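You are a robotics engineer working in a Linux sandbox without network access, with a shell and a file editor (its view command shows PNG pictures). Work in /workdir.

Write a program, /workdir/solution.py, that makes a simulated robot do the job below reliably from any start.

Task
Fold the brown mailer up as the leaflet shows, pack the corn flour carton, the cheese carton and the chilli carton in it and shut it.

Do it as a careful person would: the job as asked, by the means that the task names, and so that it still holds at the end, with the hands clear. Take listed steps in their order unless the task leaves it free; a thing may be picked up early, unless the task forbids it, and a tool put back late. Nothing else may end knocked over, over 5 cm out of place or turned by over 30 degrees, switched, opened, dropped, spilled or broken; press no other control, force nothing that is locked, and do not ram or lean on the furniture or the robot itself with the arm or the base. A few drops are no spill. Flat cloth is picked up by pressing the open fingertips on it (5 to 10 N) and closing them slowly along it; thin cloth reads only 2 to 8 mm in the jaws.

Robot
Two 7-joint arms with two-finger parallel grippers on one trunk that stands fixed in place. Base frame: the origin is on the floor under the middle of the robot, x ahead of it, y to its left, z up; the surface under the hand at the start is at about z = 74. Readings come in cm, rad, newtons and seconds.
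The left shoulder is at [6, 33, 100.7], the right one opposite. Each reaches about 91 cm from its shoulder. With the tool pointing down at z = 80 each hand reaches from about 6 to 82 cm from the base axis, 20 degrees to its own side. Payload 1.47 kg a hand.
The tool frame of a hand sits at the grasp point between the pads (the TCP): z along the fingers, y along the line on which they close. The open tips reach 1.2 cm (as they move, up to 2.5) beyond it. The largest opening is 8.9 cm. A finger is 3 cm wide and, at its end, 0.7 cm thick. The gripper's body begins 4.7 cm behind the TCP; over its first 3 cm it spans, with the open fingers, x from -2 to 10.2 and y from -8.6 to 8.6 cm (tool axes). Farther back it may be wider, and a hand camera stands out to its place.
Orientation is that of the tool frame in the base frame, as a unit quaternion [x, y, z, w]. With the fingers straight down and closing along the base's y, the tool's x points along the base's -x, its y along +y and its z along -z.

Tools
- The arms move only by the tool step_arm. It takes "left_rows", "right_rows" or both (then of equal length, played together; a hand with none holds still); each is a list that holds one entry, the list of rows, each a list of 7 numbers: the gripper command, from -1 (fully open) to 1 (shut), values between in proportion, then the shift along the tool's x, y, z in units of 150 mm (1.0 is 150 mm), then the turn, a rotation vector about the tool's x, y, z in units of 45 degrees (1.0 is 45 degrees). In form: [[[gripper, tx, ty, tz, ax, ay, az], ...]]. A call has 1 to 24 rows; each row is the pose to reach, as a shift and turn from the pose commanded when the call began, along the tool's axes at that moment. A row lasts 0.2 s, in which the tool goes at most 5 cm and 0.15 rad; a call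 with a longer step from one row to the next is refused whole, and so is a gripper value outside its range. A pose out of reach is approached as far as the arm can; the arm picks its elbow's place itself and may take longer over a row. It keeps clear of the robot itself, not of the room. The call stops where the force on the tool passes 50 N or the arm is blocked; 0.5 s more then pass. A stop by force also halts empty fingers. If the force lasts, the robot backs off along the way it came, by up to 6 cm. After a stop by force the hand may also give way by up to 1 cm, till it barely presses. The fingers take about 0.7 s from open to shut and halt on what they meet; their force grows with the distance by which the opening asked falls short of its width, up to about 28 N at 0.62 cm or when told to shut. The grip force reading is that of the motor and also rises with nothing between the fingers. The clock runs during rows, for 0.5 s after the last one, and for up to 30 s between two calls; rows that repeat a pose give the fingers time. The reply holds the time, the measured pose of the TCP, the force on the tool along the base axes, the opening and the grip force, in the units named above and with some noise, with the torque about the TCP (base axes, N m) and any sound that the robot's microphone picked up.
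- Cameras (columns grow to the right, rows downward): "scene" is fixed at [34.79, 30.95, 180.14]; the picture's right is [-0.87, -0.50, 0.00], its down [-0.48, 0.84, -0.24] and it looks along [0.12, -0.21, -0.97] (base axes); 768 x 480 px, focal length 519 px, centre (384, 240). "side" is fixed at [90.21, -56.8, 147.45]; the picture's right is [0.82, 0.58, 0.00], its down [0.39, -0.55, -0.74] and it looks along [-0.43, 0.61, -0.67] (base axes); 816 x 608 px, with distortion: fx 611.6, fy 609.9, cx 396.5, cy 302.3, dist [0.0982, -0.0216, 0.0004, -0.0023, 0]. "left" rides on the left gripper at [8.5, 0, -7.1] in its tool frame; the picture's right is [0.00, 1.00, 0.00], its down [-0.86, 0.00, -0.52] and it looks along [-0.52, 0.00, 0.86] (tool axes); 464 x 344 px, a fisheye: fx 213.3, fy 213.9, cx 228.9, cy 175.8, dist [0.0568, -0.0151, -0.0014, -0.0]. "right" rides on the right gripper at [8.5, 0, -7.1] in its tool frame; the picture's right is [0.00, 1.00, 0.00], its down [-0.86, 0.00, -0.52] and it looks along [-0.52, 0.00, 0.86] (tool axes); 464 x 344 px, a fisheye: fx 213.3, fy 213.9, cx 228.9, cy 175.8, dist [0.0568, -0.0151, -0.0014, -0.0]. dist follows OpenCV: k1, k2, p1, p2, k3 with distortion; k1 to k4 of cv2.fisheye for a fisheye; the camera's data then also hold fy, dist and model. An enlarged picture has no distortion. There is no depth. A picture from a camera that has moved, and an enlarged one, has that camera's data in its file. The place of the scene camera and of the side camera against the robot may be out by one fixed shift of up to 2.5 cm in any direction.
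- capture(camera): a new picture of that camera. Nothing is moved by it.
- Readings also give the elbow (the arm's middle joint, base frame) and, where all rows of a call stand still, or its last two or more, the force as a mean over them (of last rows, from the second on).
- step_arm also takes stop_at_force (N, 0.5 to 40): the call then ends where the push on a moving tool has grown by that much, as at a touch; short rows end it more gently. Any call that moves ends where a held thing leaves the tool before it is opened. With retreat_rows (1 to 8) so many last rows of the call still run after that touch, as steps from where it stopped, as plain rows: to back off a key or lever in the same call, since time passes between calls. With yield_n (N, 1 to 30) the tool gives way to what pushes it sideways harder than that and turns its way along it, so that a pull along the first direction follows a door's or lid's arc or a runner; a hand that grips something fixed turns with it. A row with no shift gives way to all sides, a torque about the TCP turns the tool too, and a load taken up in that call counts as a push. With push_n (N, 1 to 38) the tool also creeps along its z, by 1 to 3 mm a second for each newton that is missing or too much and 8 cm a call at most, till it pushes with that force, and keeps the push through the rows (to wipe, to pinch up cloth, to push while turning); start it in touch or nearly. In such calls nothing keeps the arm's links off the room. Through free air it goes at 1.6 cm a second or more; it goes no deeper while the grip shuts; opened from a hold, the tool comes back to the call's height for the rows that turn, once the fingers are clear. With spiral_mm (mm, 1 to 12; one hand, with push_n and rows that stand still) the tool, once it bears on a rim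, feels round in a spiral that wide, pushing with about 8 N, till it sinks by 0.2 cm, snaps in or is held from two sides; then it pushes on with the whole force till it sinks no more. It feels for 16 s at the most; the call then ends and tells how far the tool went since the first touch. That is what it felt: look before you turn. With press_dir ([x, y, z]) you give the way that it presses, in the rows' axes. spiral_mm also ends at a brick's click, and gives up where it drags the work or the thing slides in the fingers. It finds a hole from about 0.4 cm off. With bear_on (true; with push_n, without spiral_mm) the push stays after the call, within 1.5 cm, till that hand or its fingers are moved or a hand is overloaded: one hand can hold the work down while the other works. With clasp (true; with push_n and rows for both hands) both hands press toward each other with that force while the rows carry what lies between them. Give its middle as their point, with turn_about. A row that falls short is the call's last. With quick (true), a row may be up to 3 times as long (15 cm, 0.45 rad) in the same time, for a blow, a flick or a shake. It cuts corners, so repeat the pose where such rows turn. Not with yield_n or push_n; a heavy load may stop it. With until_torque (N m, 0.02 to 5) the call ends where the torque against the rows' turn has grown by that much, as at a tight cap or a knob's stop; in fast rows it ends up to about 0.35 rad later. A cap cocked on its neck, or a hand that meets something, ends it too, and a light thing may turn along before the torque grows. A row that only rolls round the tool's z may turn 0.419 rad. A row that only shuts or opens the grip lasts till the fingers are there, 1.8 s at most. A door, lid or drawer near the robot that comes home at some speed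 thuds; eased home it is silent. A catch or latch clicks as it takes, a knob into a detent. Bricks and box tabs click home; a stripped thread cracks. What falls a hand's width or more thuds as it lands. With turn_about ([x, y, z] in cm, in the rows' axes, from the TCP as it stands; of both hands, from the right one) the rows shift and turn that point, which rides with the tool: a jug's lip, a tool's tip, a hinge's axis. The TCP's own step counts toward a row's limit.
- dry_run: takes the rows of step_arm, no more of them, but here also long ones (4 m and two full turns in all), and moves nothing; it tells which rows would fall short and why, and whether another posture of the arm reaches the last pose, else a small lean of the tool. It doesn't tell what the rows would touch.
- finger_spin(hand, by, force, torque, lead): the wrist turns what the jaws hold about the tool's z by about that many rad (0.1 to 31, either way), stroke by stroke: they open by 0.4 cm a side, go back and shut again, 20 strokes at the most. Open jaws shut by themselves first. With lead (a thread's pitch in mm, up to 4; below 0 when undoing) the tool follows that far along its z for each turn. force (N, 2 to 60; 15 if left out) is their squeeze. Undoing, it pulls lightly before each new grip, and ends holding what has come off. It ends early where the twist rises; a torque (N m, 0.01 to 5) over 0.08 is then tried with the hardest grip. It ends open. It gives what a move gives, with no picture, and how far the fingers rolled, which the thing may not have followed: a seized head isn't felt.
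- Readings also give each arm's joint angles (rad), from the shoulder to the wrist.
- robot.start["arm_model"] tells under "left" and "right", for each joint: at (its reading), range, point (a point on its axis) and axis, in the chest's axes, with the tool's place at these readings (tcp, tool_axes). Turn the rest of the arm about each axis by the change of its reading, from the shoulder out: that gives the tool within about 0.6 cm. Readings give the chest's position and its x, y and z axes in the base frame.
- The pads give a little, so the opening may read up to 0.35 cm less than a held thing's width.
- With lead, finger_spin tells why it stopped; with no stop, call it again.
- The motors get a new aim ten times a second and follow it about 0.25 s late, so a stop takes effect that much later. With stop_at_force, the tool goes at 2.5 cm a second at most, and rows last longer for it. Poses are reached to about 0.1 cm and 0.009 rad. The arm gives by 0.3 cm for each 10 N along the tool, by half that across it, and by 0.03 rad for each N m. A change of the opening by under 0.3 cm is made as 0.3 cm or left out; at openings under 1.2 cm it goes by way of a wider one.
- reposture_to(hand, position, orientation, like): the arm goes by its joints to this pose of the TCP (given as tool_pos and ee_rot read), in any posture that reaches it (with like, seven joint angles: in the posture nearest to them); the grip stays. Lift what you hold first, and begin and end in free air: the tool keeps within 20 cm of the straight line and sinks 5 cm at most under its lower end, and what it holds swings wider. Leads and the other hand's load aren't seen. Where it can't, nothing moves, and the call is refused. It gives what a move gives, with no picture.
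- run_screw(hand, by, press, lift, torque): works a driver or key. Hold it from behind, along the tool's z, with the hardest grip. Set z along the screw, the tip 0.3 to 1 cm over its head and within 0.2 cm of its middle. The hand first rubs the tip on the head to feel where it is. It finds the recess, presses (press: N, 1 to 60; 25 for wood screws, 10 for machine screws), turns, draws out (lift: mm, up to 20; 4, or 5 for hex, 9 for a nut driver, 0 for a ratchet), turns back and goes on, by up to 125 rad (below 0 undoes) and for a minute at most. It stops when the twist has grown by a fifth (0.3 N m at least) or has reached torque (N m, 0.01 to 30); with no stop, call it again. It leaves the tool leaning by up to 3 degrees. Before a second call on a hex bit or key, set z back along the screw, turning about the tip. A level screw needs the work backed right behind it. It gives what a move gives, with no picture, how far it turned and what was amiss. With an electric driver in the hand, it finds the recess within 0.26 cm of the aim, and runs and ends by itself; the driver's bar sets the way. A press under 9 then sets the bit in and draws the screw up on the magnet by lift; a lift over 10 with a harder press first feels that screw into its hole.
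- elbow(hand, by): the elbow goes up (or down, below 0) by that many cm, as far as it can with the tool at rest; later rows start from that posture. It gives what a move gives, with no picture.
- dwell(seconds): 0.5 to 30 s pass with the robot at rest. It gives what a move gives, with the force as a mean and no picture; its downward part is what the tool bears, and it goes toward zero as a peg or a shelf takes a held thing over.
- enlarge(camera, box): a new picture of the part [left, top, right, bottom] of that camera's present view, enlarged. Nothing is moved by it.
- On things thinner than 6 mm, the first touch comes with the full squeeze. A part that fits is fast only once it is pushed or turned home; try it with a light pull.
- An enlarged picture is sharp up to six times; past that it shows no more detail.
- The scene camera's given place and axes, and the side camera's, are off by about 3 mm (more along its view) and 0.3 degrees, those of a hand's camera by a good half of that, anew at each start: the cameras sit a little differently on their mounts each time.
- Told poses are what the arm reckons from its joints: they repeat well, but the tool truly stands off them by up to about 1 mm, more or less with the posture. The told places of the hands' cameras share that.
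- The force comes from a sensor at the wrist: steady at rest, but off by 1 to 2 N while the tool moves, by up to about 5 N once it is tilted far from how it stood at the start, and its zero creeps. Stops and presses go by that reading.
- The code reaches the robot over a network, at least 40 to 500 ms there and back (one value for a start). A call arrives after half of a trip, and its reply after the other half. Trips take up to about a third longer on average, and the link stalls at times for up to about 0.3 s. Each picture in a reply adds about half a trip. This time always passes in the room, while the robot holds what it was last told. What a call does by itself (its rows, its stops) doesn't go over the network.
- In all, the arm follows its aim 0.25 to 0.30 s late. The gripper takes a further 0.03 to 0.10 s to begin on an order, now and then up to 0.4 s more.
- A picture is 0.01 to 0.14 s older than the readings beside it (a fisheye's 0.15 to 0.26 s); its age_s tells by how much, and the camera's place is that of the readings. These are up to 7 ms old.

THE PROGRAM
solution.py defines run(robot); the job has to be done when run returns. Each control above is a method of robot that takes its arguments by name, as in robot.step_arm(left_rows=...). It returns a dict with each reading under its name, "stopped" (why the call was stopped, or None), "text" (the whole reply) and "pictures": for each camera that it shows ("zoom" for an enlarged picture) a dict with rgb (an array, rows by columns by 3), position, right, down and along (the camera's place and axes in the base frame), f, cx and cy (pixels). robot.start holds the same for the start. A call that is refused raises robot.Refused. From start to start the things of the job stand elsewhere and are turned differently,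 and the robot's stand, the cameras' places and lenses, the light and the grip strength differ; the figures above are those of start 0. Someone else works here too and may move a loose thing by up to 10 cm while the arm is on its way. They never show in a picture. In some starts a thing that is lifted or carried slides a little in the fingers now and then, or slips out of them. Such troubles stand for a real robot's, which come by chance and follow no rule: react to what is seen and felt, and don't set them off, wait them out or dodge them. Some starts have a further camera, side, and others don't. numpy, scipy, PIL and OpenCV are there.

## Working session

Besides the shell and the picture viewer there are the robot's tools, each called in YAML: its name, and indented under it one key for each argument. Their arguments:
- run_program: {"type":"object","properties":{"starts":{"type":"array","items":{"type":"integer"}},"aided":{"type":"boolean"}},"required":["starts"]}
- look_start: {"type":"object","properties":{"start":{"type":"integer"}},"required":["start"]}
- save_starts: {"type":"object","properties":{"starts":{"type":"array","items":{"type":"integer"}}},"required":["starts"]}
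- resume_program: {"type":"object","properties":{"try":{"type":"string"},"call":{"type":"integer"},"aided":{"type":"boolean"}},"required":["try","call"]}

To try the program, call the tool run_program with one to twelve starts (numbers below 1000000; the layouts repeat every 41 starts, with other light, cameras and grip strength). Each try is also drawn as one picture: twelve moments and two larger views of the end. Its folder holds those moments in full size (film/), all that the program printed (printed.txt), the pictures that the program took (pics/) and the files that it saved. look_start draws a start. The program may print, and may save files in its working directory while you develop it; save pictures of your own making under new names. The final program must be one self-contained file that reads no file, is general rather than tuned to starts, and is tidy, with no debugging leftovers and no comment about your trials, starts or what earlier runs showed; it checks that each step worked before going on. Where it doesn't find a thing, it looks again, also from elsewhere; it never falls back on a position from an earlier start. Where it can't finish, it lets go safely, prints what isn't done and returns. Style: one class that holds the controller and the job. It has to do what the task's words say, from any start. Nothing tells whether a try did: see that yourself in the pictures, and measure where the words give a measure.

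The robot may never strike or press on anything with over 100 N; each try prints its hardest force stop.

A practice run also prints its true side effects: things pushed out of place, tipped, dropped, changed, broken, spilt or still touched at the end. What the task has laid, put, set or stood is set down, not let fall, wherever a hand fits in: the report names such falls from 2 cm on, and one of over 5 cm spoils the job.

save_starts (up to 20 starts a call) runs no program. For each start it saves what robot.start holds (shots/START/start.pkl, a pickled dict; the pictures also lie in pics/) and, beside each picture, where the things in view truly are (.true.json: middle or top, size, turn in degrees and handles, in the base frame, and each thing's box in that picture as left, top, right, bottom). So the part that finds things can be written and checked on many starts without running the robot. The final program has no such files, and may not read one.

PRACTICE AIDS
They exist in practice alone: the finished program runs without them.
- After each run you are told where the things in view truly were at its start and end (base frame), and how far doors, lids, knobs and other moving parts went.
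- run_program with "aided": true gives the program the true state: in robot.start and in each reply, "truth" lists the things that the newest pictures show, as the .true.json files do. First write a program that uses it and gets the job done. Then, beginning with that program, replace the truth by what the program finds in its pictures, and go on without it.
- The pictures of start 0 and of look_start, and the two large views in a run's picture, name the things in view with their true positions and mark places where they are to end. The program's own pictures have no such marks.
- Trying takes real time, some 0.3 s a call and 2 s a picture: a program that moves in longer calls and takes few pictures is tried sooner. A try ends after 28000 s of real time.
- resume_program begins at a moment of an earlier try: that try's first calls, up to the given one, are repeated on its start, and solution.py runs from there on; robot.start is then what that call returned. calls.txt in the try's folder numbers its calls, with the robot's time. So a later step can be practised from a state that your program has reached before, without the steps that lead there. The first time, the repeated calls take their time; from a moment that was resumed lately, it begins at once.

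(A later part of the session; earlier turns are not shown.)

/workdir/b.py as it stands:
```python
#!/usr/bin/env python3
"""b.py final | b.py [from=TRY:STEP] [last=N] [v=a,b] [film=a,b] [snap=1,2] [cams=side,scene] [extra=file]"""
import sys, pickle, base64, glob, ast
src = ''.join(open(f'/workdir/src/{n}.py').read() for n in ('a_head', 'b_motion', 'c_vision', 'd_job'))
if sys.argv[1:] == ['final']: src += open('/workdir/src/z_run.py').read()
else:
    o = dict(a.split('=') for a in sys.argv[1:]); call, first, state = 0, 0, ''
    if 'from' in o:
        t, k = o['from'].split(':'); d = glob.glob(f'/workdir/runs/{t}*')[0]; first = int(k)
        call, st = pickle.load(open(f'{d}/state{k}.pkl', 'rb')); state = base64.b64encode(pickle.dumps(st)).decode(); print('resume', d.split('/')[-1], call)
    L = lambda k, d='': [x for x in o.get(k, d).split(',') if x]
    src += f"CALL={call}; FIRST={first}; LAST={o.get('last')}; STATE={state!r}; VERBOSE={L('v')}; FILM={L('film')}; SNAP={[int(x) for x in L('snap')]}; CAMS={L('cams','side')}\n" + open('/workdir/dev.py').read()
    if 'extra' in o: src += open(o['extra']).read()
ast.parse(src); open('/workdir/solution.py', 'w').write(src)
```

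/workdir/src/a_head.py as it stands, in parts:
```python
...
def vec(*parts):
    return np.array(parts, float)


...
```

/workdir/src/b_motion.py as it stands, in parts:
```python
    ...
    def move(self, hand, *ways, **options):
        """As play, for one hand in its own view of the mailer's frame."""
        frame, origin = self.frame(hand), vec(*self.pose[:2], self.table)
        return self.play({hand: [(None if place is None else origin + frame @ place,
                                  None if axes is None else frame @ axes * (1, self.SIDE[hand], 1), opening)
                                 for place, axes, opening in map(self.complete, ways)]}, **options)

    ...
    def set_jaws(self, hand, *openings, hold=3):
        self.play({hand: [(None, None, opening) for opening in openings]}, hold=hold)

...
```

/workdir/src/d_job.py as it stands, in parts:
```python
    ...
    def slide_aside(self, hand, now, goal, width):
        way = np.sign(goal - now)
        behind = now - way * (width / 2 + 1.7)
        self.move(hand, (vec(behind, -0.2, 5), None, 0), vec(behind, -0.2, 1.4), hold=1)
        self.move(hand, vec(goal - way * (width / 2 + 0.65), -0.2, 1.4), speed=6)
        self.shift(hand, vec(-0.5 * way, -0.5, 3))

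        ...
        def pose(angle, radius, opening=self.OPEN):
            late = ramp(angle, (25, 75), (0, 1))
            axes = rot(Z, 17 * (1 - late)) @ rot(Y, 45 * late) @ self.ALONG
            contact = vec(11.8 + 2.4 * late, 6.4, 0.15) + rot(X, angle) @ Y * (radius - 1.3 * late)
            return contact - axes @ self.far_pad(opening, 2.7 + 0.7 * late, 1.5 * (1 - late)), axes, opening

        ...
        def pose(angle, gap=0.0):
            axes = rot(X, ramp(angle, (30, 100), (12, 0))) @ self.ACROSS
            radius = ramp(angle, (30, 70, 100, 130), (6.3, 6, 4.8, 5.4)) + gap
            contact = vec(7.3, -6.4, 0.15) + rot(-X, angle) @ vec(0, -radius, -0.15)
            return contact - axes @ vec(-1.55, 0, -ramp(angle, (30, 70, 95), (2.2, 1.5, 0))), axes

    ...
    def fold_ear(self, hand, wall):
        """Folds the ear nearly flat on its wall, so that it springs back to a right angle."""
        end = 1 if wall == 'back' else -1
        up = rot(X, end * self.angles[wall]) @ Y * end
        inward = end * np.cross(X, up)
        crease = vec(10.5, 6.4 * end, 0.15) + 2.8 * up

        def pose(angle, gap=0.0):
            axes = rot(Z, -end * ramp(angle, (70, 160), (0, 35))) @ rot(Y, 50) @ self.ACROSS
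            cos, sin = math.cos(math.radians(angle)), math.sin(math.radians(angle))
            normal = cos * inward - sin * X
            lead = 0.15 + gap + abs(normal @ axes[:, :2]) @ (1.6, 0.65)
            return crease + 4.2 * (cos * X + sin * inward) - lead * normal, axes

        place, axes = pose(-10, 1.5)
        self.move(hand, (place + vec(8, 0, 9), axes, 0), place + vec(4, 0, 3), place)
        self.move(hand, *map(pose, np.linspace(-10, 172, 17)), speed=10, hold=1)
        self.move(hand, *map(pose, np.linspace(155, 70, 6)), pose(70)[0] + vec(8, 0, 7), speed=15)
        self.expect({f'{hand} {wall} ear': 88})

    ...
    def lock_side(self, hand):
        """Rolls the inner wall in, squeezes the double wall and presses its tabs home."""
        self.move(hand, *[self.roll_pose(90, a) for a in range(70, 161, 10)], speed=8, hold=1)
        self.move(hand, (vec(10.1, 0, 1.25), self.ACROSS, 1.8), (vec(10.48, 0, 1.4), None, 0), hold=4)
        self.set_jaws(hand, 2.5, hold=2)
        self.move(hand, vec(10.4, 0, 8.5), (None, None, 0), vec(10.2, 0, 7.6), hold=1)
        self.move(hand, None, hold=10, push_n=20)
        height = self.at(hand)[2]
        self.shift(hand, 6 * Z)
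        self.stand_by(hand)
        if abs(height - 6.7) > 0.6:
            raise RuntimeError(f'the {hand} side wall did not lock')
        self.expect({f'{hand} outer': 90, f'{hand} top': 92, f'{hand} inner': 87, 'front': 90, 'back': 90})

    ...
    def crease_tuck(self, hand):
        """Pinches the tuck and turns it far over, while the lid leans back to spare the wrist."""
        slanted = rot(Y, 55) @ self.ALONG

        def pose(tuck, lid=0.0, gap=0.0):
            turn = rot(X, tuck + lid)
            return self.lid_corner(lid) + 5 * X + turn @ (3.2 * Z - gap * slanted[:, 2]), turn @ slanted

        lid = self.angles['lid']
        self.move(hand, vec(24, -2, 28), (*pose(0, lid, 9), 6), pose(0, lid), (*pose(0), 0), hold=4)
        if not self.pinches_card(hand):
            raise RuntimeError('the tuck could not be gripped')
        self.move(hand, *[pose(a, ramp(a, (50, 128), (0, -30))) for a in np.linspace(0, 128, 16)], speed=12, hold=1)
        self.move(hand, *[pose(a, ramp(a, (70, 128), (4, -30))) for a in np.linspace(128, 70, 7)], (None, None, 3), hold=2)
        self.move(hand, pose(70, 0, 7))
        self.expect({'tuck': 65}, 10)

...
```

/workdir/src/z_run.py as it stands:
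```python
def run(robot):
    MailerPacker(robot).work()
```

```bash
cd /workdir && cat runs/045_start6/log.txt | tail -30; echo; grep -n "STEP\|step" runs/045_start6/full.txt | head -20; tail -70 runs/045_start6/full.txt
```

```text
2 turning the blank #25 t=48 real=44
  loc#27 err -0.2,-0.1,-0 sh0.89  | M51.4,10.6,-93 
  loc#33 err -0.2,0.1,0 sh0.92  | M48.2,3.0,-89 
  loc#39 err -0.2,0.1,-0 sh0.93  | M48.0,2.3,-89 
3 raising the lid #39 t=68 real=72
  loc#43 err -0.1,0.3,-0 sh0.87  | M48.1,2.2,-89 
  [end #63] M48.0,2.1,-91 BW=87 L=3
4 creasing the front wall #63 t=116 real=135
   #64 let_up:588 l:[ 1.9 -0.9 10.8] F[ 0.  -0.2 -0.5] w8.89 ['SHORT left 1.3cm 0deg j[ 0.7  0.2 -0.1  2.1 -0.1  0.8 -2.5]']
  loc#66 err -0.3,0.0,0 sh0.98 B~85 L~4 | M47.4,2.1,-91 BW=83 L=7
   #71 start_front_crease:669 l:[ 17.  -12.2  16.1] F[-0.1 -0.2  0. ] w8.89 ['SHORT left 0.9cm 0deg j[ 0.6 -0.5 -0.1  2.6 -0.1  1.  -2.7]']
  loc#74 err -0.2,-0.1,-1 sh0.99 B~83 L~5 F~25 | M47.3,2.1,-90 BW=82 L=8
  loc#80 err 0.1,0.1,-0 sh0.83 L~4 F~25 B~32 | M47.4,2.0,-91 BW=34 FW=28
5 folding the front wall #80 t=151 real=187
  [end #86] M48.1,1.8,-88 BW=34 FW=70
6 folding the back wall #86 t=165 real=208
   #87 let_up:588 l:[ 4.8 -1.  11.9] F[-0.1 -0.4 -0.6] w0.0 ['SHORT left 1.5cm 1deg j[ 0.6  0.1 -0.   2.2 -0.1  0.8 -2.5]']
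  loc#91 err -0.0,0.2,0 sh0.94 L~1 B~34 F~68 | M48.0,1.9,-88 BW=34 FW=70
  loc#99 err 0.1,0.2,-0 sh0.96 L~0 F~68 B~70 | M47.9,1.9,-88 BW=69 FW=70
7 folding the ears #99 t=203 real=254
   #106 let_up:588 l:[20.5 -0.5 12. ] F[ 0.6  0.  -0.4] w8.89 r:[20.6  0.1  0. ] F[ 2.2 -6.  22. ] w8.91 ['SHORT left 1.1cm 0deg j[ 0.3  0.  -0.4  2.4  0.8  1.  -2.2]']
  loc#108 err -0.2,0.0,-0 sh0.94 L~0 F~70 B~55 | M47.9,1.9,-88 BW=54 FW=70 RBE=79
  loc#119 err -0.3,-0.0,-0 sh0.95 L~0 F~55 B~71 | M47.7,1.8,-87 BW=70 FW=56 LFE=83 RBE=79
  [end #120] M47.7,1.8,-87 BW=70 FW=56 LFE=83 RBE=79
8 rolling the right side wall #120 t=261 real=329
  loc#125 err 0.0,0.2,0 sh0.91 L~-0 B~68 | M47.5,1.9,-88 BW=67 FW=90 LBE=80 LFE=83 RBE=79
   #140 clamp_ears:821 l:[10.6  0.2  5.2] F[-0.2 -1.4  6.6] w2.2 ['in row 20 (left hand): the held thing left the tool; the commanded pose is now the measured one']
   #146 lock_side:831 l:[10.6  0.2  5.2] F[-1.1 -0.2  4.5] w2.16 r:[10.4 -0.2  8.7] F[-1.1  0.3 -5. ] w1.41 ['SHORT right 1.0cm 1deg j[-0.7  0.8  1.4  2.1 -0.9  1.1 -2. ]']
FAILED RuntimeError('the right side wall did not lock') 
  [fail #148] M45.4,-13.9,-88 tilt2 BW=87 FW=90 RBE=90 RFE=90 RIW=121 ROW=90 RWT=58

   #72 start_front_crease:670 r:[11.2  7.6 14. ] F[-0.   0.4  0.1] w0.29 
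   #73 start_front_crease:671 l:[26. -3. 22.] F[-0.3 -0.1 -0.3] w0.0 
   #75 bear_on:189 l:[5.  0.5 0.9] F[-0.5 -0.3 -0.1] w0.0 
   #76 bear_on:190 l:[5.  0.5 0.3] F[ 4.8 -7.9 22. ] w0.0 r:[11.2  7.5 14. ] F[ 1.8  0.8 -2.5] w0.29 
   #77 start_front_crease:675 l:[5.  0.5 0.3] F[ 4.7 -7.4 22. ] w0.0 r:[11.2  7.5 14. ] F[ 0.5  0.9 -0.1] w2.99 
   #78 start_front_crease:676 l:[5.  0.5 0.3] F[ 5.2 -6.3 21.3] w0.0 r:[18.1  7.5 20.9] F[-0.4 -0.2 -0.3] w2.99 
   #79 start_front_crease:677 l:[5.  0.5 0.3] F[ 4.9 -5.9 20.9] w0.0 r:[26. -3. 22.] F[ 0.1  0.3 -0.5] w0.0 
   #81 fold_front:696 l:[4.9 0.1 0.3] F[ 4.7 -6.2 21.4] w0.0 r:[  7.3 -14.6   1.3] F[-0.1  0.2 -0.2] w0.0 
   #82 fold_front:697 l:[4.9 0.1 0.3] F[ 1.8 -0.9 20.8] w0.0 r:[ 7.3 -4.4  4.3] F[-1.9 -3.4  1.6] w0.0 
   #83 fold_front:698 l:[4.9 0.1 0.3] F[ 2.6 -2.7 23.2] w0.0 r:[ 7.1 -3.5  3.7] F[ 1.5 -2.9  1.8] w0.0 
   #84 fold_front:699 l:[4.9 0.1 0.3] F[ 2.4 -2.8 23.5] w0.0 r:[  7.3 -10.3  14. ] F[-0.1 -0.5 -0.6] w0.0 
   #85 fold_front:700 l:[4.9 0.1 0.3] F[ 2.5 -2.7 23.1] w0.0 r:[26. -3. 22.] F[ 0.1 -0.1 -0.3] w0.0 
   #87 let_up:588 l:[ 4.8 -1.  11.9] F[-0.1 -0.4 -0.6] w0.0 ['SHORT left 1.5cm 1deg j[ 0.6  0.1 -0.   2.2 -0.1  0.8 -2.5]']
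   #88 let_up:589 l:[26. -3. 22.] F[-0.2 -0.3 -0.3] w0.0 
   #89 bear_on:189 l:[20.5  0.   0.6] F[ 0.4 -0.  -0.7] w8.89 
   #90 bear_on:190 l:[20.4  0.2  0. ] F[ 0.3 -8.3 24.3] w8.95 
   #92 fold_back:718 l:[20.5  0.8  0. ] F[ 1.6 -5.9 21.3] w8.95 r:[12.6 19.9  1.6] F[ 0.2 -0.2 -0.5] w0.0 
   #93 fold_back:719 l:[20.5  0.8  0. ] F[ 1.4 -5.7 21.2] w8.95 r:[12.6  1.  12. ] F[1.2 1.4 0. ] w0.0 
   #94 fold_back:721 l:[20.5  0.8  0. ] F[ 1.4 -5.7 21.4] w8.95 r:[6.2 3.7 5. ] F[-0.1  1.5  0.8] w0.0 
   #95 fold_back:722 l:[20.5  0.8  0. ] F[ 1.4 -5.7 21. ] w8.95 r:[6.3 2.4 3.9] F[-0.3  2.2  2.4] w0.0 
   #96 fold_back:723 l:[20.5  0.8  0. ] F[ 1.4 -5.4 21. ] w8.95 r:[12.6 13.9 11. ] F[-0.1 -0.2 -1. ] w0.0 
   #97 fold_back:724 l:[20.5  0.8  0. ] F[ 1.4 -5.3 21. ] w8.95 r:[21.5 13.7 16.7] F[-0.2 -0.2 -0.5] w0.0 
   #98 fold_back:725 l:[20.5  0.8  0. ] F[ 1.6 -5.8 21.5] w8.95 r:[26. -3. 22.] F[-0.1 -0.1 -0.8] w0.0 
   #100 fold_ear:748 l:[20.5  0.7  0. ] F[-0.1 -4.  20.6] w8.95 r:[14.1 11.   1.5] F[ 0.3  0.1 -0.6] w0.0 
   #101 fold_ear:749 l:[20.5  0.7  0. ] F[ 0.4 -4.9 22.9] w8.95 r:[6.5 5.5 3.4] F[ 0.5 -0.4  0.3] w0.0 
   #102 fold_ear:750 l:[20.5  0.7  0. ] F[ 2.  -5.8 21.6] w8.95 r:[21.  4. 11.] F[-0.1 -0.1 -0.7] w0.0 
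   #103 fold_ears:757 l:[20.5  0.7  0. ] F[ 0.5 -4.5 21. ] w8.95 r:[26. -3. 22.] F[-0.1 -0.1 -0.4] w0.0 
   #104 bear_on:189 l:[20.5  0.7  0. ] F[ 0.1 -4.7 22.6] w8.95 r:[20.5 -0.   0.6] F[-0.2  0.  -0.3] w8.89 
   #105 bear_on:190 l:[20.5  0.7  0. ] F[ 1.5 -5.7 22.9] w8.95 r:[20.6  0.1  0. ] F[ 2.  -5.3 21.6] w8.91 
   #106 let_up:588 l:[20.5 -0.5 12. ] F[ 0.6  0.  -0.4] w8.89 r:[20.6  0.1  0. ] F[ 2.2 -6.  22. ] w8.91 ['SHORT left 1.1cm 0deg j[ 0.3  0.  -0.4  2.4  0.8  1.  -2.2]']
   #107 let_up:589 l:[26. -3. 22.] F[-0.3 -0.  -0.2] w0.0 r:[20.6  0.1  0. ] F[ 2.5 -6.2 22.4] w8.91 
   #109 fold_ear:748 l:[ 14.1 -11.    1.4] F[ 0.7  0.1 -0.3] w0.0 r:[20.5  0.3  0. ] F[ 2.3 -6.4 22.5] w8.91 
   #110 fold_ear:749 l:[ 6.5 -5.6  3.4] F[1.  1.4 0.9] w0.0 r:[20.5  0.3  0. ] F[ 1.4 -4.7 21.7] w8.91 
   #111 fold_ear:750 l:[21. -4. 11.] F[ 0.8  0.1 -0.3] w0.0 r:[20.5  0.3  0. ] F[ 1.8 -4.6 21.4] w8.91 
   #112 fold_ear:748 l:[14.1 11.1  0.2] F[ 2.6 -1.2  3.8] w0.0 r:[20.5  0.3  0. ] F[ 1.2 -4.2 21.1] w8.91 
   #113 fold_ear:749 l:[6.5 6.6 3.4] F[ 0.9 -0.9 -0.2] w0.0 r:[20.5  0.3  0. ] F[ 1.  -3.7 20.8] w8.91 
   #114 fold_ear:750 l:[21.   5.1 11.5] F[ 0.8  0.1 -0.3] w0.0 r:[20.5  0.3  0. ] F[ 0.9 -4.3 21.2] w8.95 
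   #115 fold_ears:768 l:[11.2 15.4  5.8] F[6.2 0.  1.7] w0.0 r:[20.5  0.3  0. ] F[ 1.6 -3.  20.3] w8.95 
   #116 fold_ears:769 l:[11.2  6.3 10.1] F[ 2.6  3.  -0.2] w0.0 r:[20.5  0.3  0. ] F[ 2.1 -4.5 20.9] w8.95 
   #117 fold_ears:770 l:[21.2 11.5 15.1] F[ 0.8 -0.1 -0.5] w0.0 r:[20.5  0.3  0. ] F[ 2.2 -4.4 20.8] w8.95 
   #118 fold_ears:771 l:[26. -3. 22.] F[-0.1 -0.2 -0.2] w0.0 r:[20.5  0.3  0. ] F[ 1.1 -3.8 21. ] w8.95 
   #121 pinch_front:781 l:[ 6.  -8.7  3. ] F[ 0.2  0.3 -0.1] w8.84 r:[20.3  0.3  0. ] F[ 0.5 -4.1 21.4] w8.95 
   #122 pinch_front:782 l:[ 6.  -6.4  3. ] F[-1.5  1.7  0.4] w0.33 r:[20.3  0.3  0. ] F[ 1.2 -3.9 21.1] w8.95 
   #123 let_up:588 l:[ 6.  -6.4  3. ] F[ 1.3 -1.   5.3] w0.29 r:[20.3 -0.7 12.2] F[-0.2 -0.4 -0.3] w8.89 
   #124 let_up:589 r:[26. -3. 22.] F[-0.3  0.3 -0.6] w0.0 
   #126 fold_ear:748 r:[ 14.1 -10.4   3. ] F[-0.3  0.6 -0.2] w0.0 
   #127 fold_ear:749 r:[ 6.6 -4.2  3. ] F[-0.1  1.1 -0.1] w0.0 
   #128 fold_ear:750 l:[ 5.7 -6.5  3. ] F[ 1.9 -2.2  7.6] w0.29 r:[21.  -2.8 10. ] F[-0.4 -0.3 -1. ] w0.0 
   #129 raise_side:809 r:[28.  0.  2.] F[ 0.1  0.4 -0.8] w0.0 
   #130 raise_side:810 l:[ 6.2 -6.5  3.7] F[ 0.2 -0.1 -0.2] w0.29 
   #131 raise_side:811 r:[22.3 -0.   1.8] F[ 0.7 -0.  -0.8] w0.0 
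   #132 raise_side:812 l:[ 5.7 -6.5  3. ] F[1.1 0.5 1.5] w0.29 
   #133 raise_side:813 r:[11.4 -0.  11.2] F[ 0.6  0.1 -0.5] w0.0 
   #134 raise_side:814 r:[8.6 0.  7.2] F[0.2 0.3 2.8] w6.05 
   #135 let_go_front:788 l:[ 5.7 -6.5  3. ] F[ 0.4 -0.2 -0.3] w4.0 
   #136 let_go_front:789 l:[ 8.8 -6.6 12. ] F[ 0.4 -0.2 -0.6] w4.0 
   #137 clamp_ears:819 l:[10.7 -0.   6.8] F[ 0.1 -0.2 -0.3] w8.84 
   #138 clamp_ears:820 l:[10.7  0.2  5.4] F[ 0.1 -0.2  5.8] w8.95 
   #140 clamp_ears:821 l:[10.6  0.2  5.2] F[-0.2 -1.4  6.6] w2.2 ['in row 20 (left hand): the held thing left the tool; the commanded pose is now the measured one']
   #141 lock_side:825 l:[10.6  0.2  5.2] F[ 0.5 -1.2  7.1] w2.16 r:[9.5 0.  1.2] F[-1.4 -0.1  0.4] w2.97 
   #142 lock_side:826 l:[10.6  0.2  5.2] F[-0.4 -0.9  6.3] w2.16 r:[10.5 -0.   1.4] F[-2.8  0.9 -1.8] w0.92 
   #143 lock_side:827 l:[10.6  0.2  5.2] F[-0.3 -0.9  6.5] w2.16 r:[10.5 -0.   1.4] F[-1.6  0.6 -0.6] w2.55 
   #144 lock_side:828 l:[10.6  0.2  5.2] F[ 2.1 -0.   5.6] w2.16 r:[10.2 -0.   7.6] F[ 3.   0.2 -0.5] w1.32 
   #145 lock_side:829 l:[10.6  0.2  5.2] F[0.2 0.  4.6] w2.2 r:[10.3 -0.1  3.8] F[ 8.9 -5.7 19.8] w0.92 
   #146 lock_side:831 l:[10.6  0.2  5.2] F[-1.1 -0.2  4.5] w2.16 r:[10.4 -0.2  8.7] F[-1.1  0.3 -5. ] w1.41 ['SHORT right 1.0cm 1deg j[-0.7  0.8  1.4  2.1 -0.9  1.1 -2. ]']
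   #147 lock_side:832 r:[26. -3. 22.] F[ 0.   0.6 -2.7] w0.99 
   #149 let_go:976 l:[10.6  0.2  5.1] F[ 0.6 -0.5  1.5] w4.16 
   #150 let_go:977 l:[10.7  0.2 13.1] F[ 0.1 -0.2 -0.2] w4.16 
   #151 let_go:976 r:[26.2 -2.9 21.9] F[-0.  -0.1 -0.4] w2.93 
   #152 let_go:977 r:[26.4 -2.9 29.9] F[-0.2  0.1 -0.4] w2.93 
```

View /workdir/runs/045_start6/film.png

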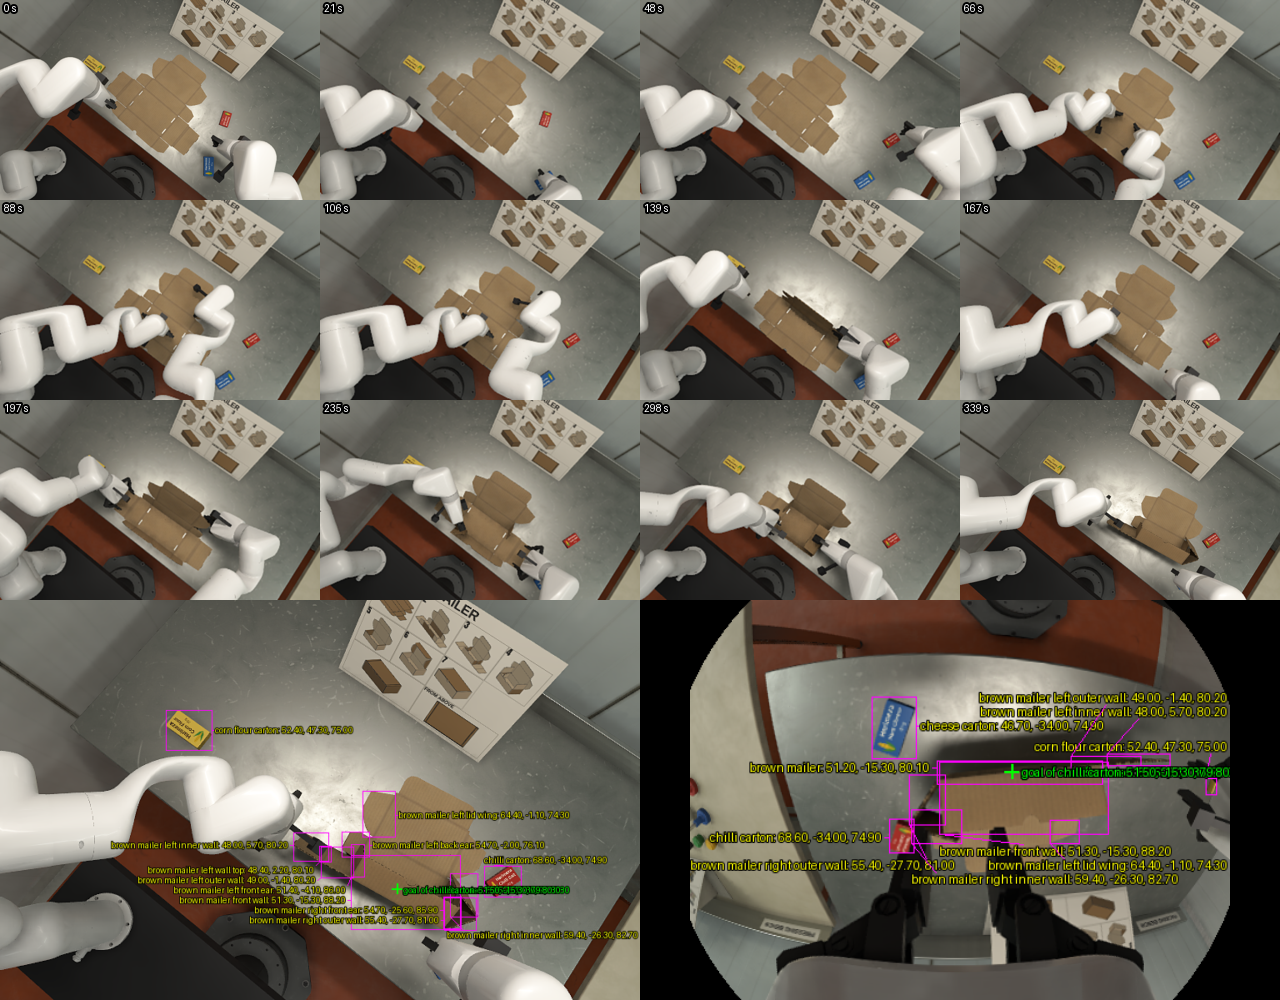

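```bash
cd /workdir && ls runs/045_start6 | head -40; grep -n "def " st2.py st3.py st4.py | head -60; sed -n '/^def ear(/,/^def /p' st2.py st3.py
```

```text
calls.txt
film
film.png
full.txt
loc0027.pkl
loc0033.pkl
loc0039.pkl
loc0043.pkl
loc0066.pkl
loc0074.pkl
loc0080.pkl
loc0091.pkl
loc0099.pkl
loc0108.pkl
loc0119.pkl
loc0125.pkl
log.txt
pics
printed.txt
solution.py
state0.pkl
state1.pkl
state2.pkl
state3.pkl
state4.pkl
state5.pkl
state6.pkl
state7.pkl
state8.pkl
st2.py:1:def ang(s, n): return s.T[n]['now']
st2.py:2:def ear(s, end, a, top=140):
st2.py:5:    def pose(q, off=0):
st2.py:12:def ears(s):
st2.py:14:def e2(a): return V(math.cos(math.radians(a)), 0, math.sin(math.radians(a)))
st2.py:15:def roll_pose(al, be, c2=4.4):
st2.py:25:def pinch_front(s):
st2.py:29:def under(s):
st2.py:35:def roll(s):
st2.py:42:def hold_base(s, x=-5, y=.6):
st2.py:44:def back_over2(s):
st2.py:48:    def pose(a, k=0, off=0):
st2.py:60:def front_over2(s):
st2.py:63:    def pose(a, off=0):
st2.py:71:def carry(s, h, name, to, squeeze):
st2.py:80:def ear(s, end, a, top=172):
st2.py:83:    def pose(q, off=0):
st2.py:91:def nudge_back(s, to=96):
st2.py:93:    def pose(a): return (V(11.2, 6.4, .15) + rot(X, a) @ V(0, 10, -.15) + V(0, .75, 0), R, 1)
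st2.py:97:def clamp_ears(s):
st2.py:103:def roll2(s):
st2.py:109:def grab_front(s, x=-6):
st2.py:113:def under(s):
st2.py:119:def finish(s):
st3.py:1:def pack(s, h, name, x, slide=None):
st3.py:17:def tuck(s, top=118):
st3.py:19:    def pose(a, back=0): return (H + rot(X, a) @ (V(0, 0, 2.6) - R0[:, 2] * back), rot(X, a) @ R0)
st3.py:25:def wing(s, top=168):
st3.py:27:    def pose(q, off=0):
st3.py:37:def let_go(s):
st4.py:1:def corner(L): return V(0, 6.4, 6.67) + rot(X, L) @ V(0, 0, 12.43)
st4.py:2:def tuck(s, top=128, back=-30):
st4.py:4:    def pose(a, L=0, off=0): return (corner(L) + V(5, 0, 0) + rot(X, a + L) @ (V(0, 0, 3.2) - R0[:, 2] * off), rot(X, a + L) @ R0)
st4.py:11:def straddle(L, psi, c):
st4.py:17:def jaws(s, front, rear, z, x=-4):
st4.py:20:def backstop(s):
st4.py:25:def shut(s):
st4.py:40:def vee(s, L, psi, c, tilt=0, slack=0, wide=False, x=0):
st4.py:47:def shut(s):
st4.py:57:    def push(L, tilt, r, w=7.5):
def ear(s, end, a, top=140):
    A = s.A; u = V(0, end * math.cos(math.radians(a)), math.sin(math.radians(a))); n = end * np.cross(X, u)
    R = rot(Y, 50) @ D; H = V(10.5, end * 6.4, .15) + 3 * u
    def pose(q, off=0):
        c, k = math.cos(math.radians(q)), math.sin(math.radians(q)); m = c * n - k * X
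        return (H + 4.2 * (c * X + k * n) - m * (.15 + off + 1.6 * abs(m @ R[:, 0]) + .65 * abs(m @ R[:, 1])), R, 1)
    p = pose(0, 1.5)[0]
    s.go(A, (p + V(7, 0, 8), R, 1), (p + V(4, 0, 3),), (p,))
    s.go(A, *[pose(q) for q in np.linspace(0, top, 15)], speed=10, hold=2, tag='ear'); s.look('side')
    s.go(A, *[pose(q) for q in np.linspace(top, 55, 7)[1:]], (pose(55)[0] + V(6, 0, 5),), speed=15); s.look('side')
def ears(s):
def ear(s, end, a, top=172):
    A = s.A; u = V(0, end * math.cos(math.radians(a)), math.sin(math.radians(a))); n = end * np.cross(X, u)
    H = V(10.5, end * 6.4, .15) + 2.8 * u
    def pose(q, off=0):
        R = rot(Z, -end * ramp(q, (70, 160), (0, 35))) @ rot(Y, 50) @ D
        c, k = math.cos(math.radians(q)), math.sin(math.radians(q)); m = c * n - k * X
        return (H + 4.2 * (c * X + k * n) - m * (.15 + off + 1.6 * abs(m @ R[:, 0]) + .65 * abs(m @ R[:, 1])), R, 1)
    p, R, _ = pose(-10, 1.5)
    s.go(A, (p + V(7, 0, 8), R, 1), (p + V(4, 0, 3),), (p,))
    s.go(A, *[pose(q) for q in np.linspace(-10, top, 17)], speed=10, hold=1, tag='ear'); s.look('side')
    s.go(A, *[pose(q) for q in np.linspace(top, 70, 7)[1:]], (pose(70)[0] + V(6, 0, 5),), speed=15); s.look('side')
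def nudge_back(s, to=96):
```

```bash
cd /workdir && cat runs/034*/log.txt | cut -c1-230 | head -40; echo; cat runs/040*/log.txt | cut -c1-230 | head -40; sed -n 97,130p st2.py
```

```text
   look M[47.0, 3.2, 74.2] y-89.0 t0 BW=73 LBE=-1 LFE=-1 RBE=-1 RIW=1 RLW=11 RWT=1
#7 bear t=161.7 l:[23.92 -8.24 15.12] F[-0.1 -0.1 -0.3] r:[-4.74  0.82  0.29] F[-4.6 -6.9 21.2]   
#9 ear t=168.8 l:[ 6.46 -5.48  2.67] F[0.7 1.3 0.9] r:[-4.67  0.98  0.3 ] F[-3.2 -3.4 20.7]   
   look M[47.3, 3.4, 74.1] y-91.0 t0 BW=72 FW=59 LBE=-1 LFE=172 L=1 RBE=-1 RFE=-1 RWT=1
   look M[47.3, 3.4, 74.1] y-91.0 t0 BW=72 FW=59 LFE=90 L=1 RBE=-1 RFE=-1 RWT=1
#14 ear t=180.2 l:[6.61 5.46 2.53] F[ 0.4 -1.7 -0.3] r:[-4.66  0.99  0.29] F[-3.7 -4.1 22.9]   
   look M[47.3, 3.4, 74.1] y-91.0 t0 BW=55 FW=59 LBE=154 LFE=90 RBE=-1 RFE=-1 RWT=1
   look M[47.3, 3.4, 74.1] y-91.0 t0 BW=55 FW=59 LBE=81 RBE=-1 RFE=-1 RWT=1
   look M[47.3, 3.4, 74.1] y-91.0 t0 BW=55 FW=59 LBE=81 RBE=-1 RFE=-1 RWT=1
  !! short right [ 38.88 -20.46  92.5 ] [38.59, -20.53, 91.31]
#22  t=191.0 l:[-5.17  0.57  0.39] F[0.2 0.2 0.5] w0.55 r:[24.01 -8.21 14.86] F[-0.   0.1 -0.8] stopped in row 5 (left hand): the force on the tool passed its limit at 50  ['stops so far: 1, the hardest at 50 N'] 
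#23 bear t=194.2 l:[-5.05  0.6   0.3 ] F[-4.7 -4.4 20.2] r:[24.01 -8.25 14.87] F[ 0.1  0.  -0.8]  ['stops so far: 1, the hardest at 50 N'] 
#24  t=197.0 l:[-5.05  0.61  0.29] F[-4.5 -6.2 22.4] r:[ 14.1  -11.19   0.54] F[ 0.1 -0.4 -0.5]  ['stops so far: 1, the hardest at 50 N'] 
#25 ear t=202.0 l:[-5.03  0.63  0.3 ] F[-5.  -4.9 22.4] r:[ 6.5  -6.46  3.43] F[-0.2  0.6  0.9]  ['stops so far: 1, the hardest at 50 N'] 
   look M[47.3, 3.4, 74.1] y-90.0 t0 BW=55 FW=56 LBE=81 LFE=90 RBE=-1 RFE=170 RIW=1 RWT=1
#27  t=204.6 l:[-5.03  0.63  0.3 ] F[-4.9 -4.7 22.2] r:[19.06 -4.84  9.31] F[ 0.   0.  -0.3]  ['stops so far: 1, the hardest at 50 N'] 
   look M[47.3, 3.4, 74.1] y-90.0 t0 BW=55 FW=56 LBE=81 LFE=90 L=0 RFE=91 RIW=1 RWT=1
#29  t=207.1 l:[-5.02  0.63  0.3 ] F[-4.8 -4.6 21.6] r:[14.28 11.2   0.48] F[ 2.5 -0.6  4.2]  ['stops so far: 1, the hardest at 50 N'] 
#30 ear t=211.3 l:[-5.02  0.63  0.3 ] F[-4.7 -4.6 22.2] r:[6.53 6.54 3.35] F[ 0.2 -1.1  0.3]  ['stops so far: 1, the hardest at 50 N'] 
   look M[47.3, 3.4, 74.1] y-90.0 t0 BW=53 FW=56 LBE=81 LFE=90 RBE=165 RFE=91 RLW=11 RWT=1
#32  t=213.8 l:[-5.02  0.64  0.3 ] F[-5.1 -4.3 22.1] r:[18.98  4.98  9.42] F[ 0.  -0.5 -0.4]  ['stops so far: 1, the hardest at 50 N'] 
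   look M[47.3, 3.4, 74.1] y-90.0 t0 BW=53 FW=56 LBE=81 LFE=90 RBE=85 RIW=1 RLW=11 RWT=1
#34  t=217.8 l:[-5.01  0.66  0.3 ] F[-4.2 -4.3 21.9] r:[11.25 12.98  8.13] F[ 0.1  0.  -0.2]  ['stops so far: 1, the hardest at 50 N'] 
#35 nudge t=219.9 l:[-5.01  0.66  0.3 ] F[-4.5 -4.2 22. ] r:[11.21  6.16 10.04] F[ 0.1 -0.1 -0.3]  ['stops so far: 1, the hardest at 50 N'] 
   look M[47.3, 3.3, 74.1] y-90.0 t0 BW=52 FW=56 LBE=81 LFE=90 RBE=85 RFE=91 RLW=7 RWT=1
#37  t=222.5 l:[-5.    0.66  0.3 ] F[-4.6 -4.2 22.3] r:[20.27 11.48 15.12] F[-0.4 -0.3 -0.4]  ['stops so far: 1, the hardest at 50 N'] 
   look M[47.4, 3.3, 74.1] y-90.0 t0 BW=52 FW=56 LBE=81 LFE=90 L=-0 RBE=85 RFE=91 RLW=7

   look M[47.6, 4.1, 74.1] y-89.0 t0 BW=89 FW=89 LFE=89 LLW=-1 L=-1 RFE=90 RIW=86 RLW=11 ROW=90 RWT=93
#5 pinch t=338.6 l:[20.04 -8.03 19.82] F[-0.1 -0.1 -0.2] w2.29 r:[-5.82 -6.39  3.07] F[-0.1 -0.   0.1] w0.29   
#7 ear t=347.9 l:[ 6.62 -4.13  3.02] F[ 1.8  1.3 -0.3] r:[-5.83 -6.38  3.08] F[-1.2 -0.3  0.5] w0.33   
   look M[47.6, 4.1, 74.2] y-89.0 t0 BW=88 FW=90 LBE=81 LFE=168 LLW=-4 RFE=90 RIW=86 ROW=90 RWT=93
   look M[47.6, 4.1, 74.2] y-89.0 t0 FW=90 LBE=81 LFE=93 LLW=-1 RFE=90 RIW=86 ROW=90 RWT=93
#12 ear t=357.7 l:[6.53 4.29 3.  ] F[ 0.7 -1.7 -1.2] r:[-5.82 -6.38  3.06] F[-0.1  1.  -0.8] w0.33   
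   look M[47.7, 4.1, 74.2] y-89.0 t0 BW=88 FW=90 LBE=166 LFE=93 LLW=-1 RFE=90 RIW=86 ROW=90 RWT=93
   look M[47.6, 4.1, 74.2] y-89.0 t0 FW=90 LBE=88 LFE=93 LLW=-1 RFE=90 RIW=86 ROW=90 RWT=93
#17 tip t=365.1 l:[28.    0.09  2.08] F[ 1.   0.1 -0.5] r:[-6.29 -6.4   3.72] F[ 0.4 -0.1 -0.6] w0.29   
#19 down t=367.6 l:[22.31  0.06  1.88] F[ 1.3  0.1 -1. ] r:[-5.89 -6.39  3.04] F[ 0.6 -0.2  1.6] w0.29   
   look M[47.6, 4.0, 74.2] y-89.0 t0 BW=88 FW=90 LBE=88 LFE=93 LIW=6 LOW=14 LWT=7 RFE=90 RIW=86 ROW=90 RWT=93
#21 up t=370.7 l:[11.47  0.   11.33] F[1.6 0.2 0. ] r:[-5.94 -6.41  3.03] F[0.5 0.6 1. ] w0.29   
   look M[47.6, 4.0, 74.2] y-89.0 t0 FW=90 LBE=89 LFE=93 LIW=6 LLW=-1 LOW=83 LWT=7 RFE=90 RIW=86 ROW=90 RWT=93
#23 roll t=372.9 l:[ 8.61 -0.03  7.36] F[1.  0.1 2. ] w6.05 r:[-5.97 -6.4   3.03] F[-1.8 -0.1  1.7] w0.29   
   look M[47.6, 3.9, 74.1] y-89.0 t0 FW=90 LBE=90 LFE=93 LIW=14 LLW=-1 LOW=90 LWT=40 RFE=90 RIW=86 ROW=90 RWT=93
#25 roll t=375.8 l:[ 9.51 -0.    1.29] F[-1.5 -0.1  0.5] w3.04 r:[-5.88 -6.42  3.05] F[ 0.1 -0.4  1.3] w0.29   
   look M[47.6, 4.1, 74.2] y-89.0 t0 BW=88 FW=90 LBE=90 LFE=92 LIW=59 LOW=90 LWT=99 RFE=90 RIW=86 ROW=90 RWT=93
#27 squeeze t=377.7 l:[10.48  0.03  1.58] F[-0.7 -1.1  3.3] w0.92 r:[-5.88 -6.4   3.05] F[ 1.6  0.6 -1.7] w0.29   
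   look M[47.6, 4.1, 74.2] y-89.0 t0 FW=90 LBE=90 LFE=90 LIW=109 LLW=-1 LOW=90 LWT=71 RFE=90 RIW=86 ROW=90 RWT=93
#31 press t=384.4 l:[10.09  0.01  6.64] F[ 4.4 -5.7 21.3] r:[-5.91 -6.4   3.04] F[-0.7  0.8 -0.1] w0.29  ['heard: click, click'] 
   look M[47.6, 4.0, 74.1] y-89.0 t0 FW=90 LBE=90 LFE=90 LIW=87 LLW=-1 LOW=90 LWT=92 RFE=90 RIW=86 ROW=90 RWT=93
   look M[47.6, 4.1, 74.1] y-89.0 t0 LBE=90 LFE=90 LIW=87 LLW=-1 LOW=90 LWT=92 RFE=90 RIW=86 RLW=11 ROW=90 RWT=93
def clamp_ears(s):
    O = s.O
    s.go(O, (None, None, 0), hold=2); s.go(O, (s.at(O) + V(-2, 0, 8),), (V(-10.7, -2, 11), INO, -1), (V(-10.7, 0, 9),), (V(-10.7, 0, 6.8),)); s.look('side')
    s.go(O, (None,), hold=6, push_n=8, tag='touch'); s.look('side')
    for ws in ((8, 7, 6), (5, 4, 3), (2.3,)):
        s.go(O, *[(None, None, s.grip(w)) for w in ws for _ in range(4)], push_n=8, tag='clamp'); s.look('side')
def roll2(s):
    A = s.A
    for part in (range(70, 101, 10), range(110, 141, 10), range(150, 171, 5), (175, 180)):
        r = s.go(A, *[roll_pose(90, b) for b in part], speed=8, hold=3, tag='roll'); s.look('side')
        if abs(s.F(A)).max() > 22: return
    s.go(A, (None, None, 1), hold=4, tag='squeeze'); s.look('side')
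def grab_front(s, x=-6):
    O = s.O; s.RF = R = rot(Y, -20) @ INO; p = V(x, -6.4, 3)
    s.go(O, (p - 12 * R[:, 2], R, s.grip(5)), (p,))
    s.go(O, (None, None, s.grip(2)), (None, None, s.grip(1)), (None, None, 1), hold=3, tag='pinch')
def under(s):
    A, O = s.A, s.O; p, R = s.at(O), s.RF; H = V(-10.9, 0, 0); Q = rot(-Y, 8)
    s.go(A, (V(28, -2, 14), rot(Y, 45) @ D, 1), (V(28, 0, 2),))
    s.go(O, (H + Q @ (p - H), Q @ R), hold=1, tag='tip')
    s.go(A, (V(22.3, 0, 1.8),), speed=8)
    s.go(O, (p, R), hold=1, tag='down'); s.look('side')
def finish(s):
    A = s.A
    s.go(A, *[roll_pose(90, b, ramp(b, (90, 150), (4.4, 5.8))) for b in range(70, 161, 10)], speed=8, hold=1, tag='roll'); s.look('side')
    s.go(A, (V(10.1, 0, 1.25), D, s.grip(1.8)), (V(10.48, 0, 1.4), D, 1), hold=4, tag='squeeze'); s.look('side')
    s.go(A, (None, None, s.grip(2.5)), hold=2); s.go(A, (V(10.4, 0, 8.5),), (None, None, 1), (V(10.2, 0, 7.6),), hold=1)
    s.go(A, (None,), hold=10, push_n=20, tag='press'); s.look('side')
    s.go(A, (V(10.2, 0, 12),))
```

```bash
cd /workdir && python3 - <<'E'
import re
p='src/d_job.py'; s=open(p).read()
def rep(a,b):
    global s
    assert s.count(a)==1,(a,s.count(a)); s=s.replace(a,b)
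rep("""        self.move(hand, vec(10.4, 0, 8.5), (None, None, 0), vec(10.2, 0, 7.6), hold=1)
""","""        self.move(hand, vec(10.4, 0, 8.5), speed=12)
        self.set_jaws(hand, 0)
        self.move(hand, vec(10.2, 0, 7.6))
""")
rep("""        self.move(hand, vec(24, -2, 28), (*pose(0, lid, 9), 6), pose(0, lid), (*pose(0), 0), hold=4)
""","""        self.move(hand, vec(24, -2, 28), (*pose(0, lid, 9), 6), pose(0, lid))
        self.move(hand, (*pose(0), 0), hold=4)
""")
rep("""        self.move(hand, (vec(behind, -0.2, 5), None, 0), vec(behind, -0.2, 1.4), hold=1)
""","""        self.move(hand, (vec(behind, -0.2, 5), None, 0), hold=2)
        self.move(hand, vec(behind, -0.2, 1.4))
""")
rep("np.linspace(-10, 172, 17)","np.linspace(-10, 175, 17)")
open(p,'w').write(s)
E
./b.py from=045:8 snap=8,9,12,13,14 v=lock_side,pack,shut
```

```text
resume 045_start6 120
```

resume_program:
  try: "045_start6"
  call: 120
  aided: true

```text
start 6: the program ran to its end; ended at 331 s after 35 calls; force stops 0; side effects: tb box right side is still touched; tb box right inner is still touched; picture: runs/046_start6/film.png
truly, at the start (base frame, cm): brown mailer middle [51.4, 10.6, 74.1], turned -93.0 degrees; corn flour carton middle [52.4, 47.3, 75.0], turned 92.0 degrees; brown mailer inside top [51.8, 10.6, 74.3], turned -93.0 degrees; cheese carton middle [47.2, -25.0, 74.9], turned 36.0 degrees; chilli carton middle [69.6, -19.0, 74.9], turned -163.0 degrees; brown mailer right inner wall middle [50.3, -10.6, 74.1], turned to 0.0 degrees (shut 90.0, open 0.0); brown mailer right wall top middle [50.5, -7.1, 74.1], turned to 0.0 degrees (shut 90.0, open 0.0); brown mailer left front ear middle [42.6, 24.4, 74.1], turned to -0.0 degrees (shut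 90.0, open 0.0); brown mailer right outer wall middle [50.7, -3.5, 74.1], turned to 0.0 degrees (shut 90.0, open 0.0); brown mailer right back ear middle [60.2, -3.3, 74.1], turned to 0.0 degrees (shut 90.0, open 0.0); brown mailer left outer wall middle [52.2, 24.7, 74.1], turned to 0.0 degrees (shut 90.0, open 0.0); brown mailer left wall top middle [52.4, 28.2, 74.1], turned to 0.0 degrees (shut 90.0, open 0.0); brown mailer left inner wall middle [52.6, 31.8, 74.1], turned to 0.0 degrees (shut 90.0, open 0.0); brown mailer front wall middle [41.8, 11.1, 74.1], turned to 0.0 degrees (shut 90.0, open 0.0); brown mailer right front ear middle [41.2, -2.3, 74.1], turned to -0.0 degrees (shut 90.0, open 0.0); brown mailer right lid wing middle [70.0, -2.6, 74.1], turned to 0.0 degrees (shut 90.0, open 0.0)
truly, at the end (base frame, cm): brown mailer middle [45.0, -17.5, 96.7], turned -84.0 degrees; corn flour carton middle [52.4, 47.3, 75.0], turned 92.0 degrees; brown mailer inside top [45.4, -17.4, 96.8], turned -84.0 degrees; cheese carton middle [46.7, -34.0, 74.9], turned 159.0 degrees; chilli carton middle [68.6, -34.0, 74.9], turned -20.0 degrees; brown mailer right outer wall middle [46.1, -25.5, 104.6], turned to 88.8 degrees (shut 90.0, open 0.0); brown mailer right wall top middle [46.4, -23.7, 107.6], turned to 44.6 degrees (shut 90.0, open 0.0); brown mailer right inner wall middle [46.0, -23.3, 104.5], turned to 107.0 degrees (shut 90.0, open 0.0); brown mailer right front ear middle [42.2, -25.3, 105.1], turned to 89.3 degrees (shut 90.0, open 0.0); brown mailer right back ear middle [50.1, -24.9, 104.3], turned to 89.3 degrees (shut 90.0, open 0.0); brown mailer right lid wing middle [55.0, -21.7, 112.7], turned to 1.3 degrees (shut 90.0, open 0.0);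 brown mailer front wall middle [38.4, -16.3, 100.1], turned to 82.0 degrees (shut 90.0, open 0.0); brown mailer back wall middle [52.0, -15.6, 98.8], turned to 82.0 degrees (shut 90.0, open 0.0); brown mailer left inner wall middle [43.0, -0.4, 84.5], turned to 1.3 degrees (shut 90.0, open 0.0); brown mailer lid middle [54.0, -11.1, 106.9], turned to -0.6 degrees (shut 90.0, open 0.0); brown mailer left wall top middle [43.4, -3.1, 86.9], turned to 1.3 degrees (shut 90.0, open 0.0)
truly, parts that move: brown mailer right inner wall turns from 90 (shut) to 0 (open) degrees: 0 at the start, -0.1 to 121.8 on the way, 107 at the end; brown mailer right wall top turns from 90 (shut) to 0 (open) degrees: 0 at the start, -0.2 to 60.6 on the way, 44.6 at the end; brown mailer left front ear turns from 90 (shut) to 0 (open) degrees: -0 at the start, -2.3 to 160.8 on the way, 81.4 at the end; brown mailer right outer wall turns from 90 (shut) to 0 (open) degrees: 0 at the start, 0 to 90.7 on the way, 88.8 at the end; brown mailer right back ear turns from 90 (shut) to 0 (open) degrees: 0 at the start, -4.6 to 155.4 on the way, 89.3 at the end; brown mailer left outer wall turns from 90 (shut) to 0 (open) degrees: 0 at the start, -20.9 to 12.5 on the way, -20.9 at the end; brown mailer left wall top turns from 90 (shut) to 0 (open) degrees: 0 at the start, -1.1 to 3.6 on the way, 1.3 at the end; brown mailer left inner wall turns from 90 (shut) to 0 (open) degrees: 0 at the start, -0.9 to 3.1 on the way, 1.3 at the end
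```

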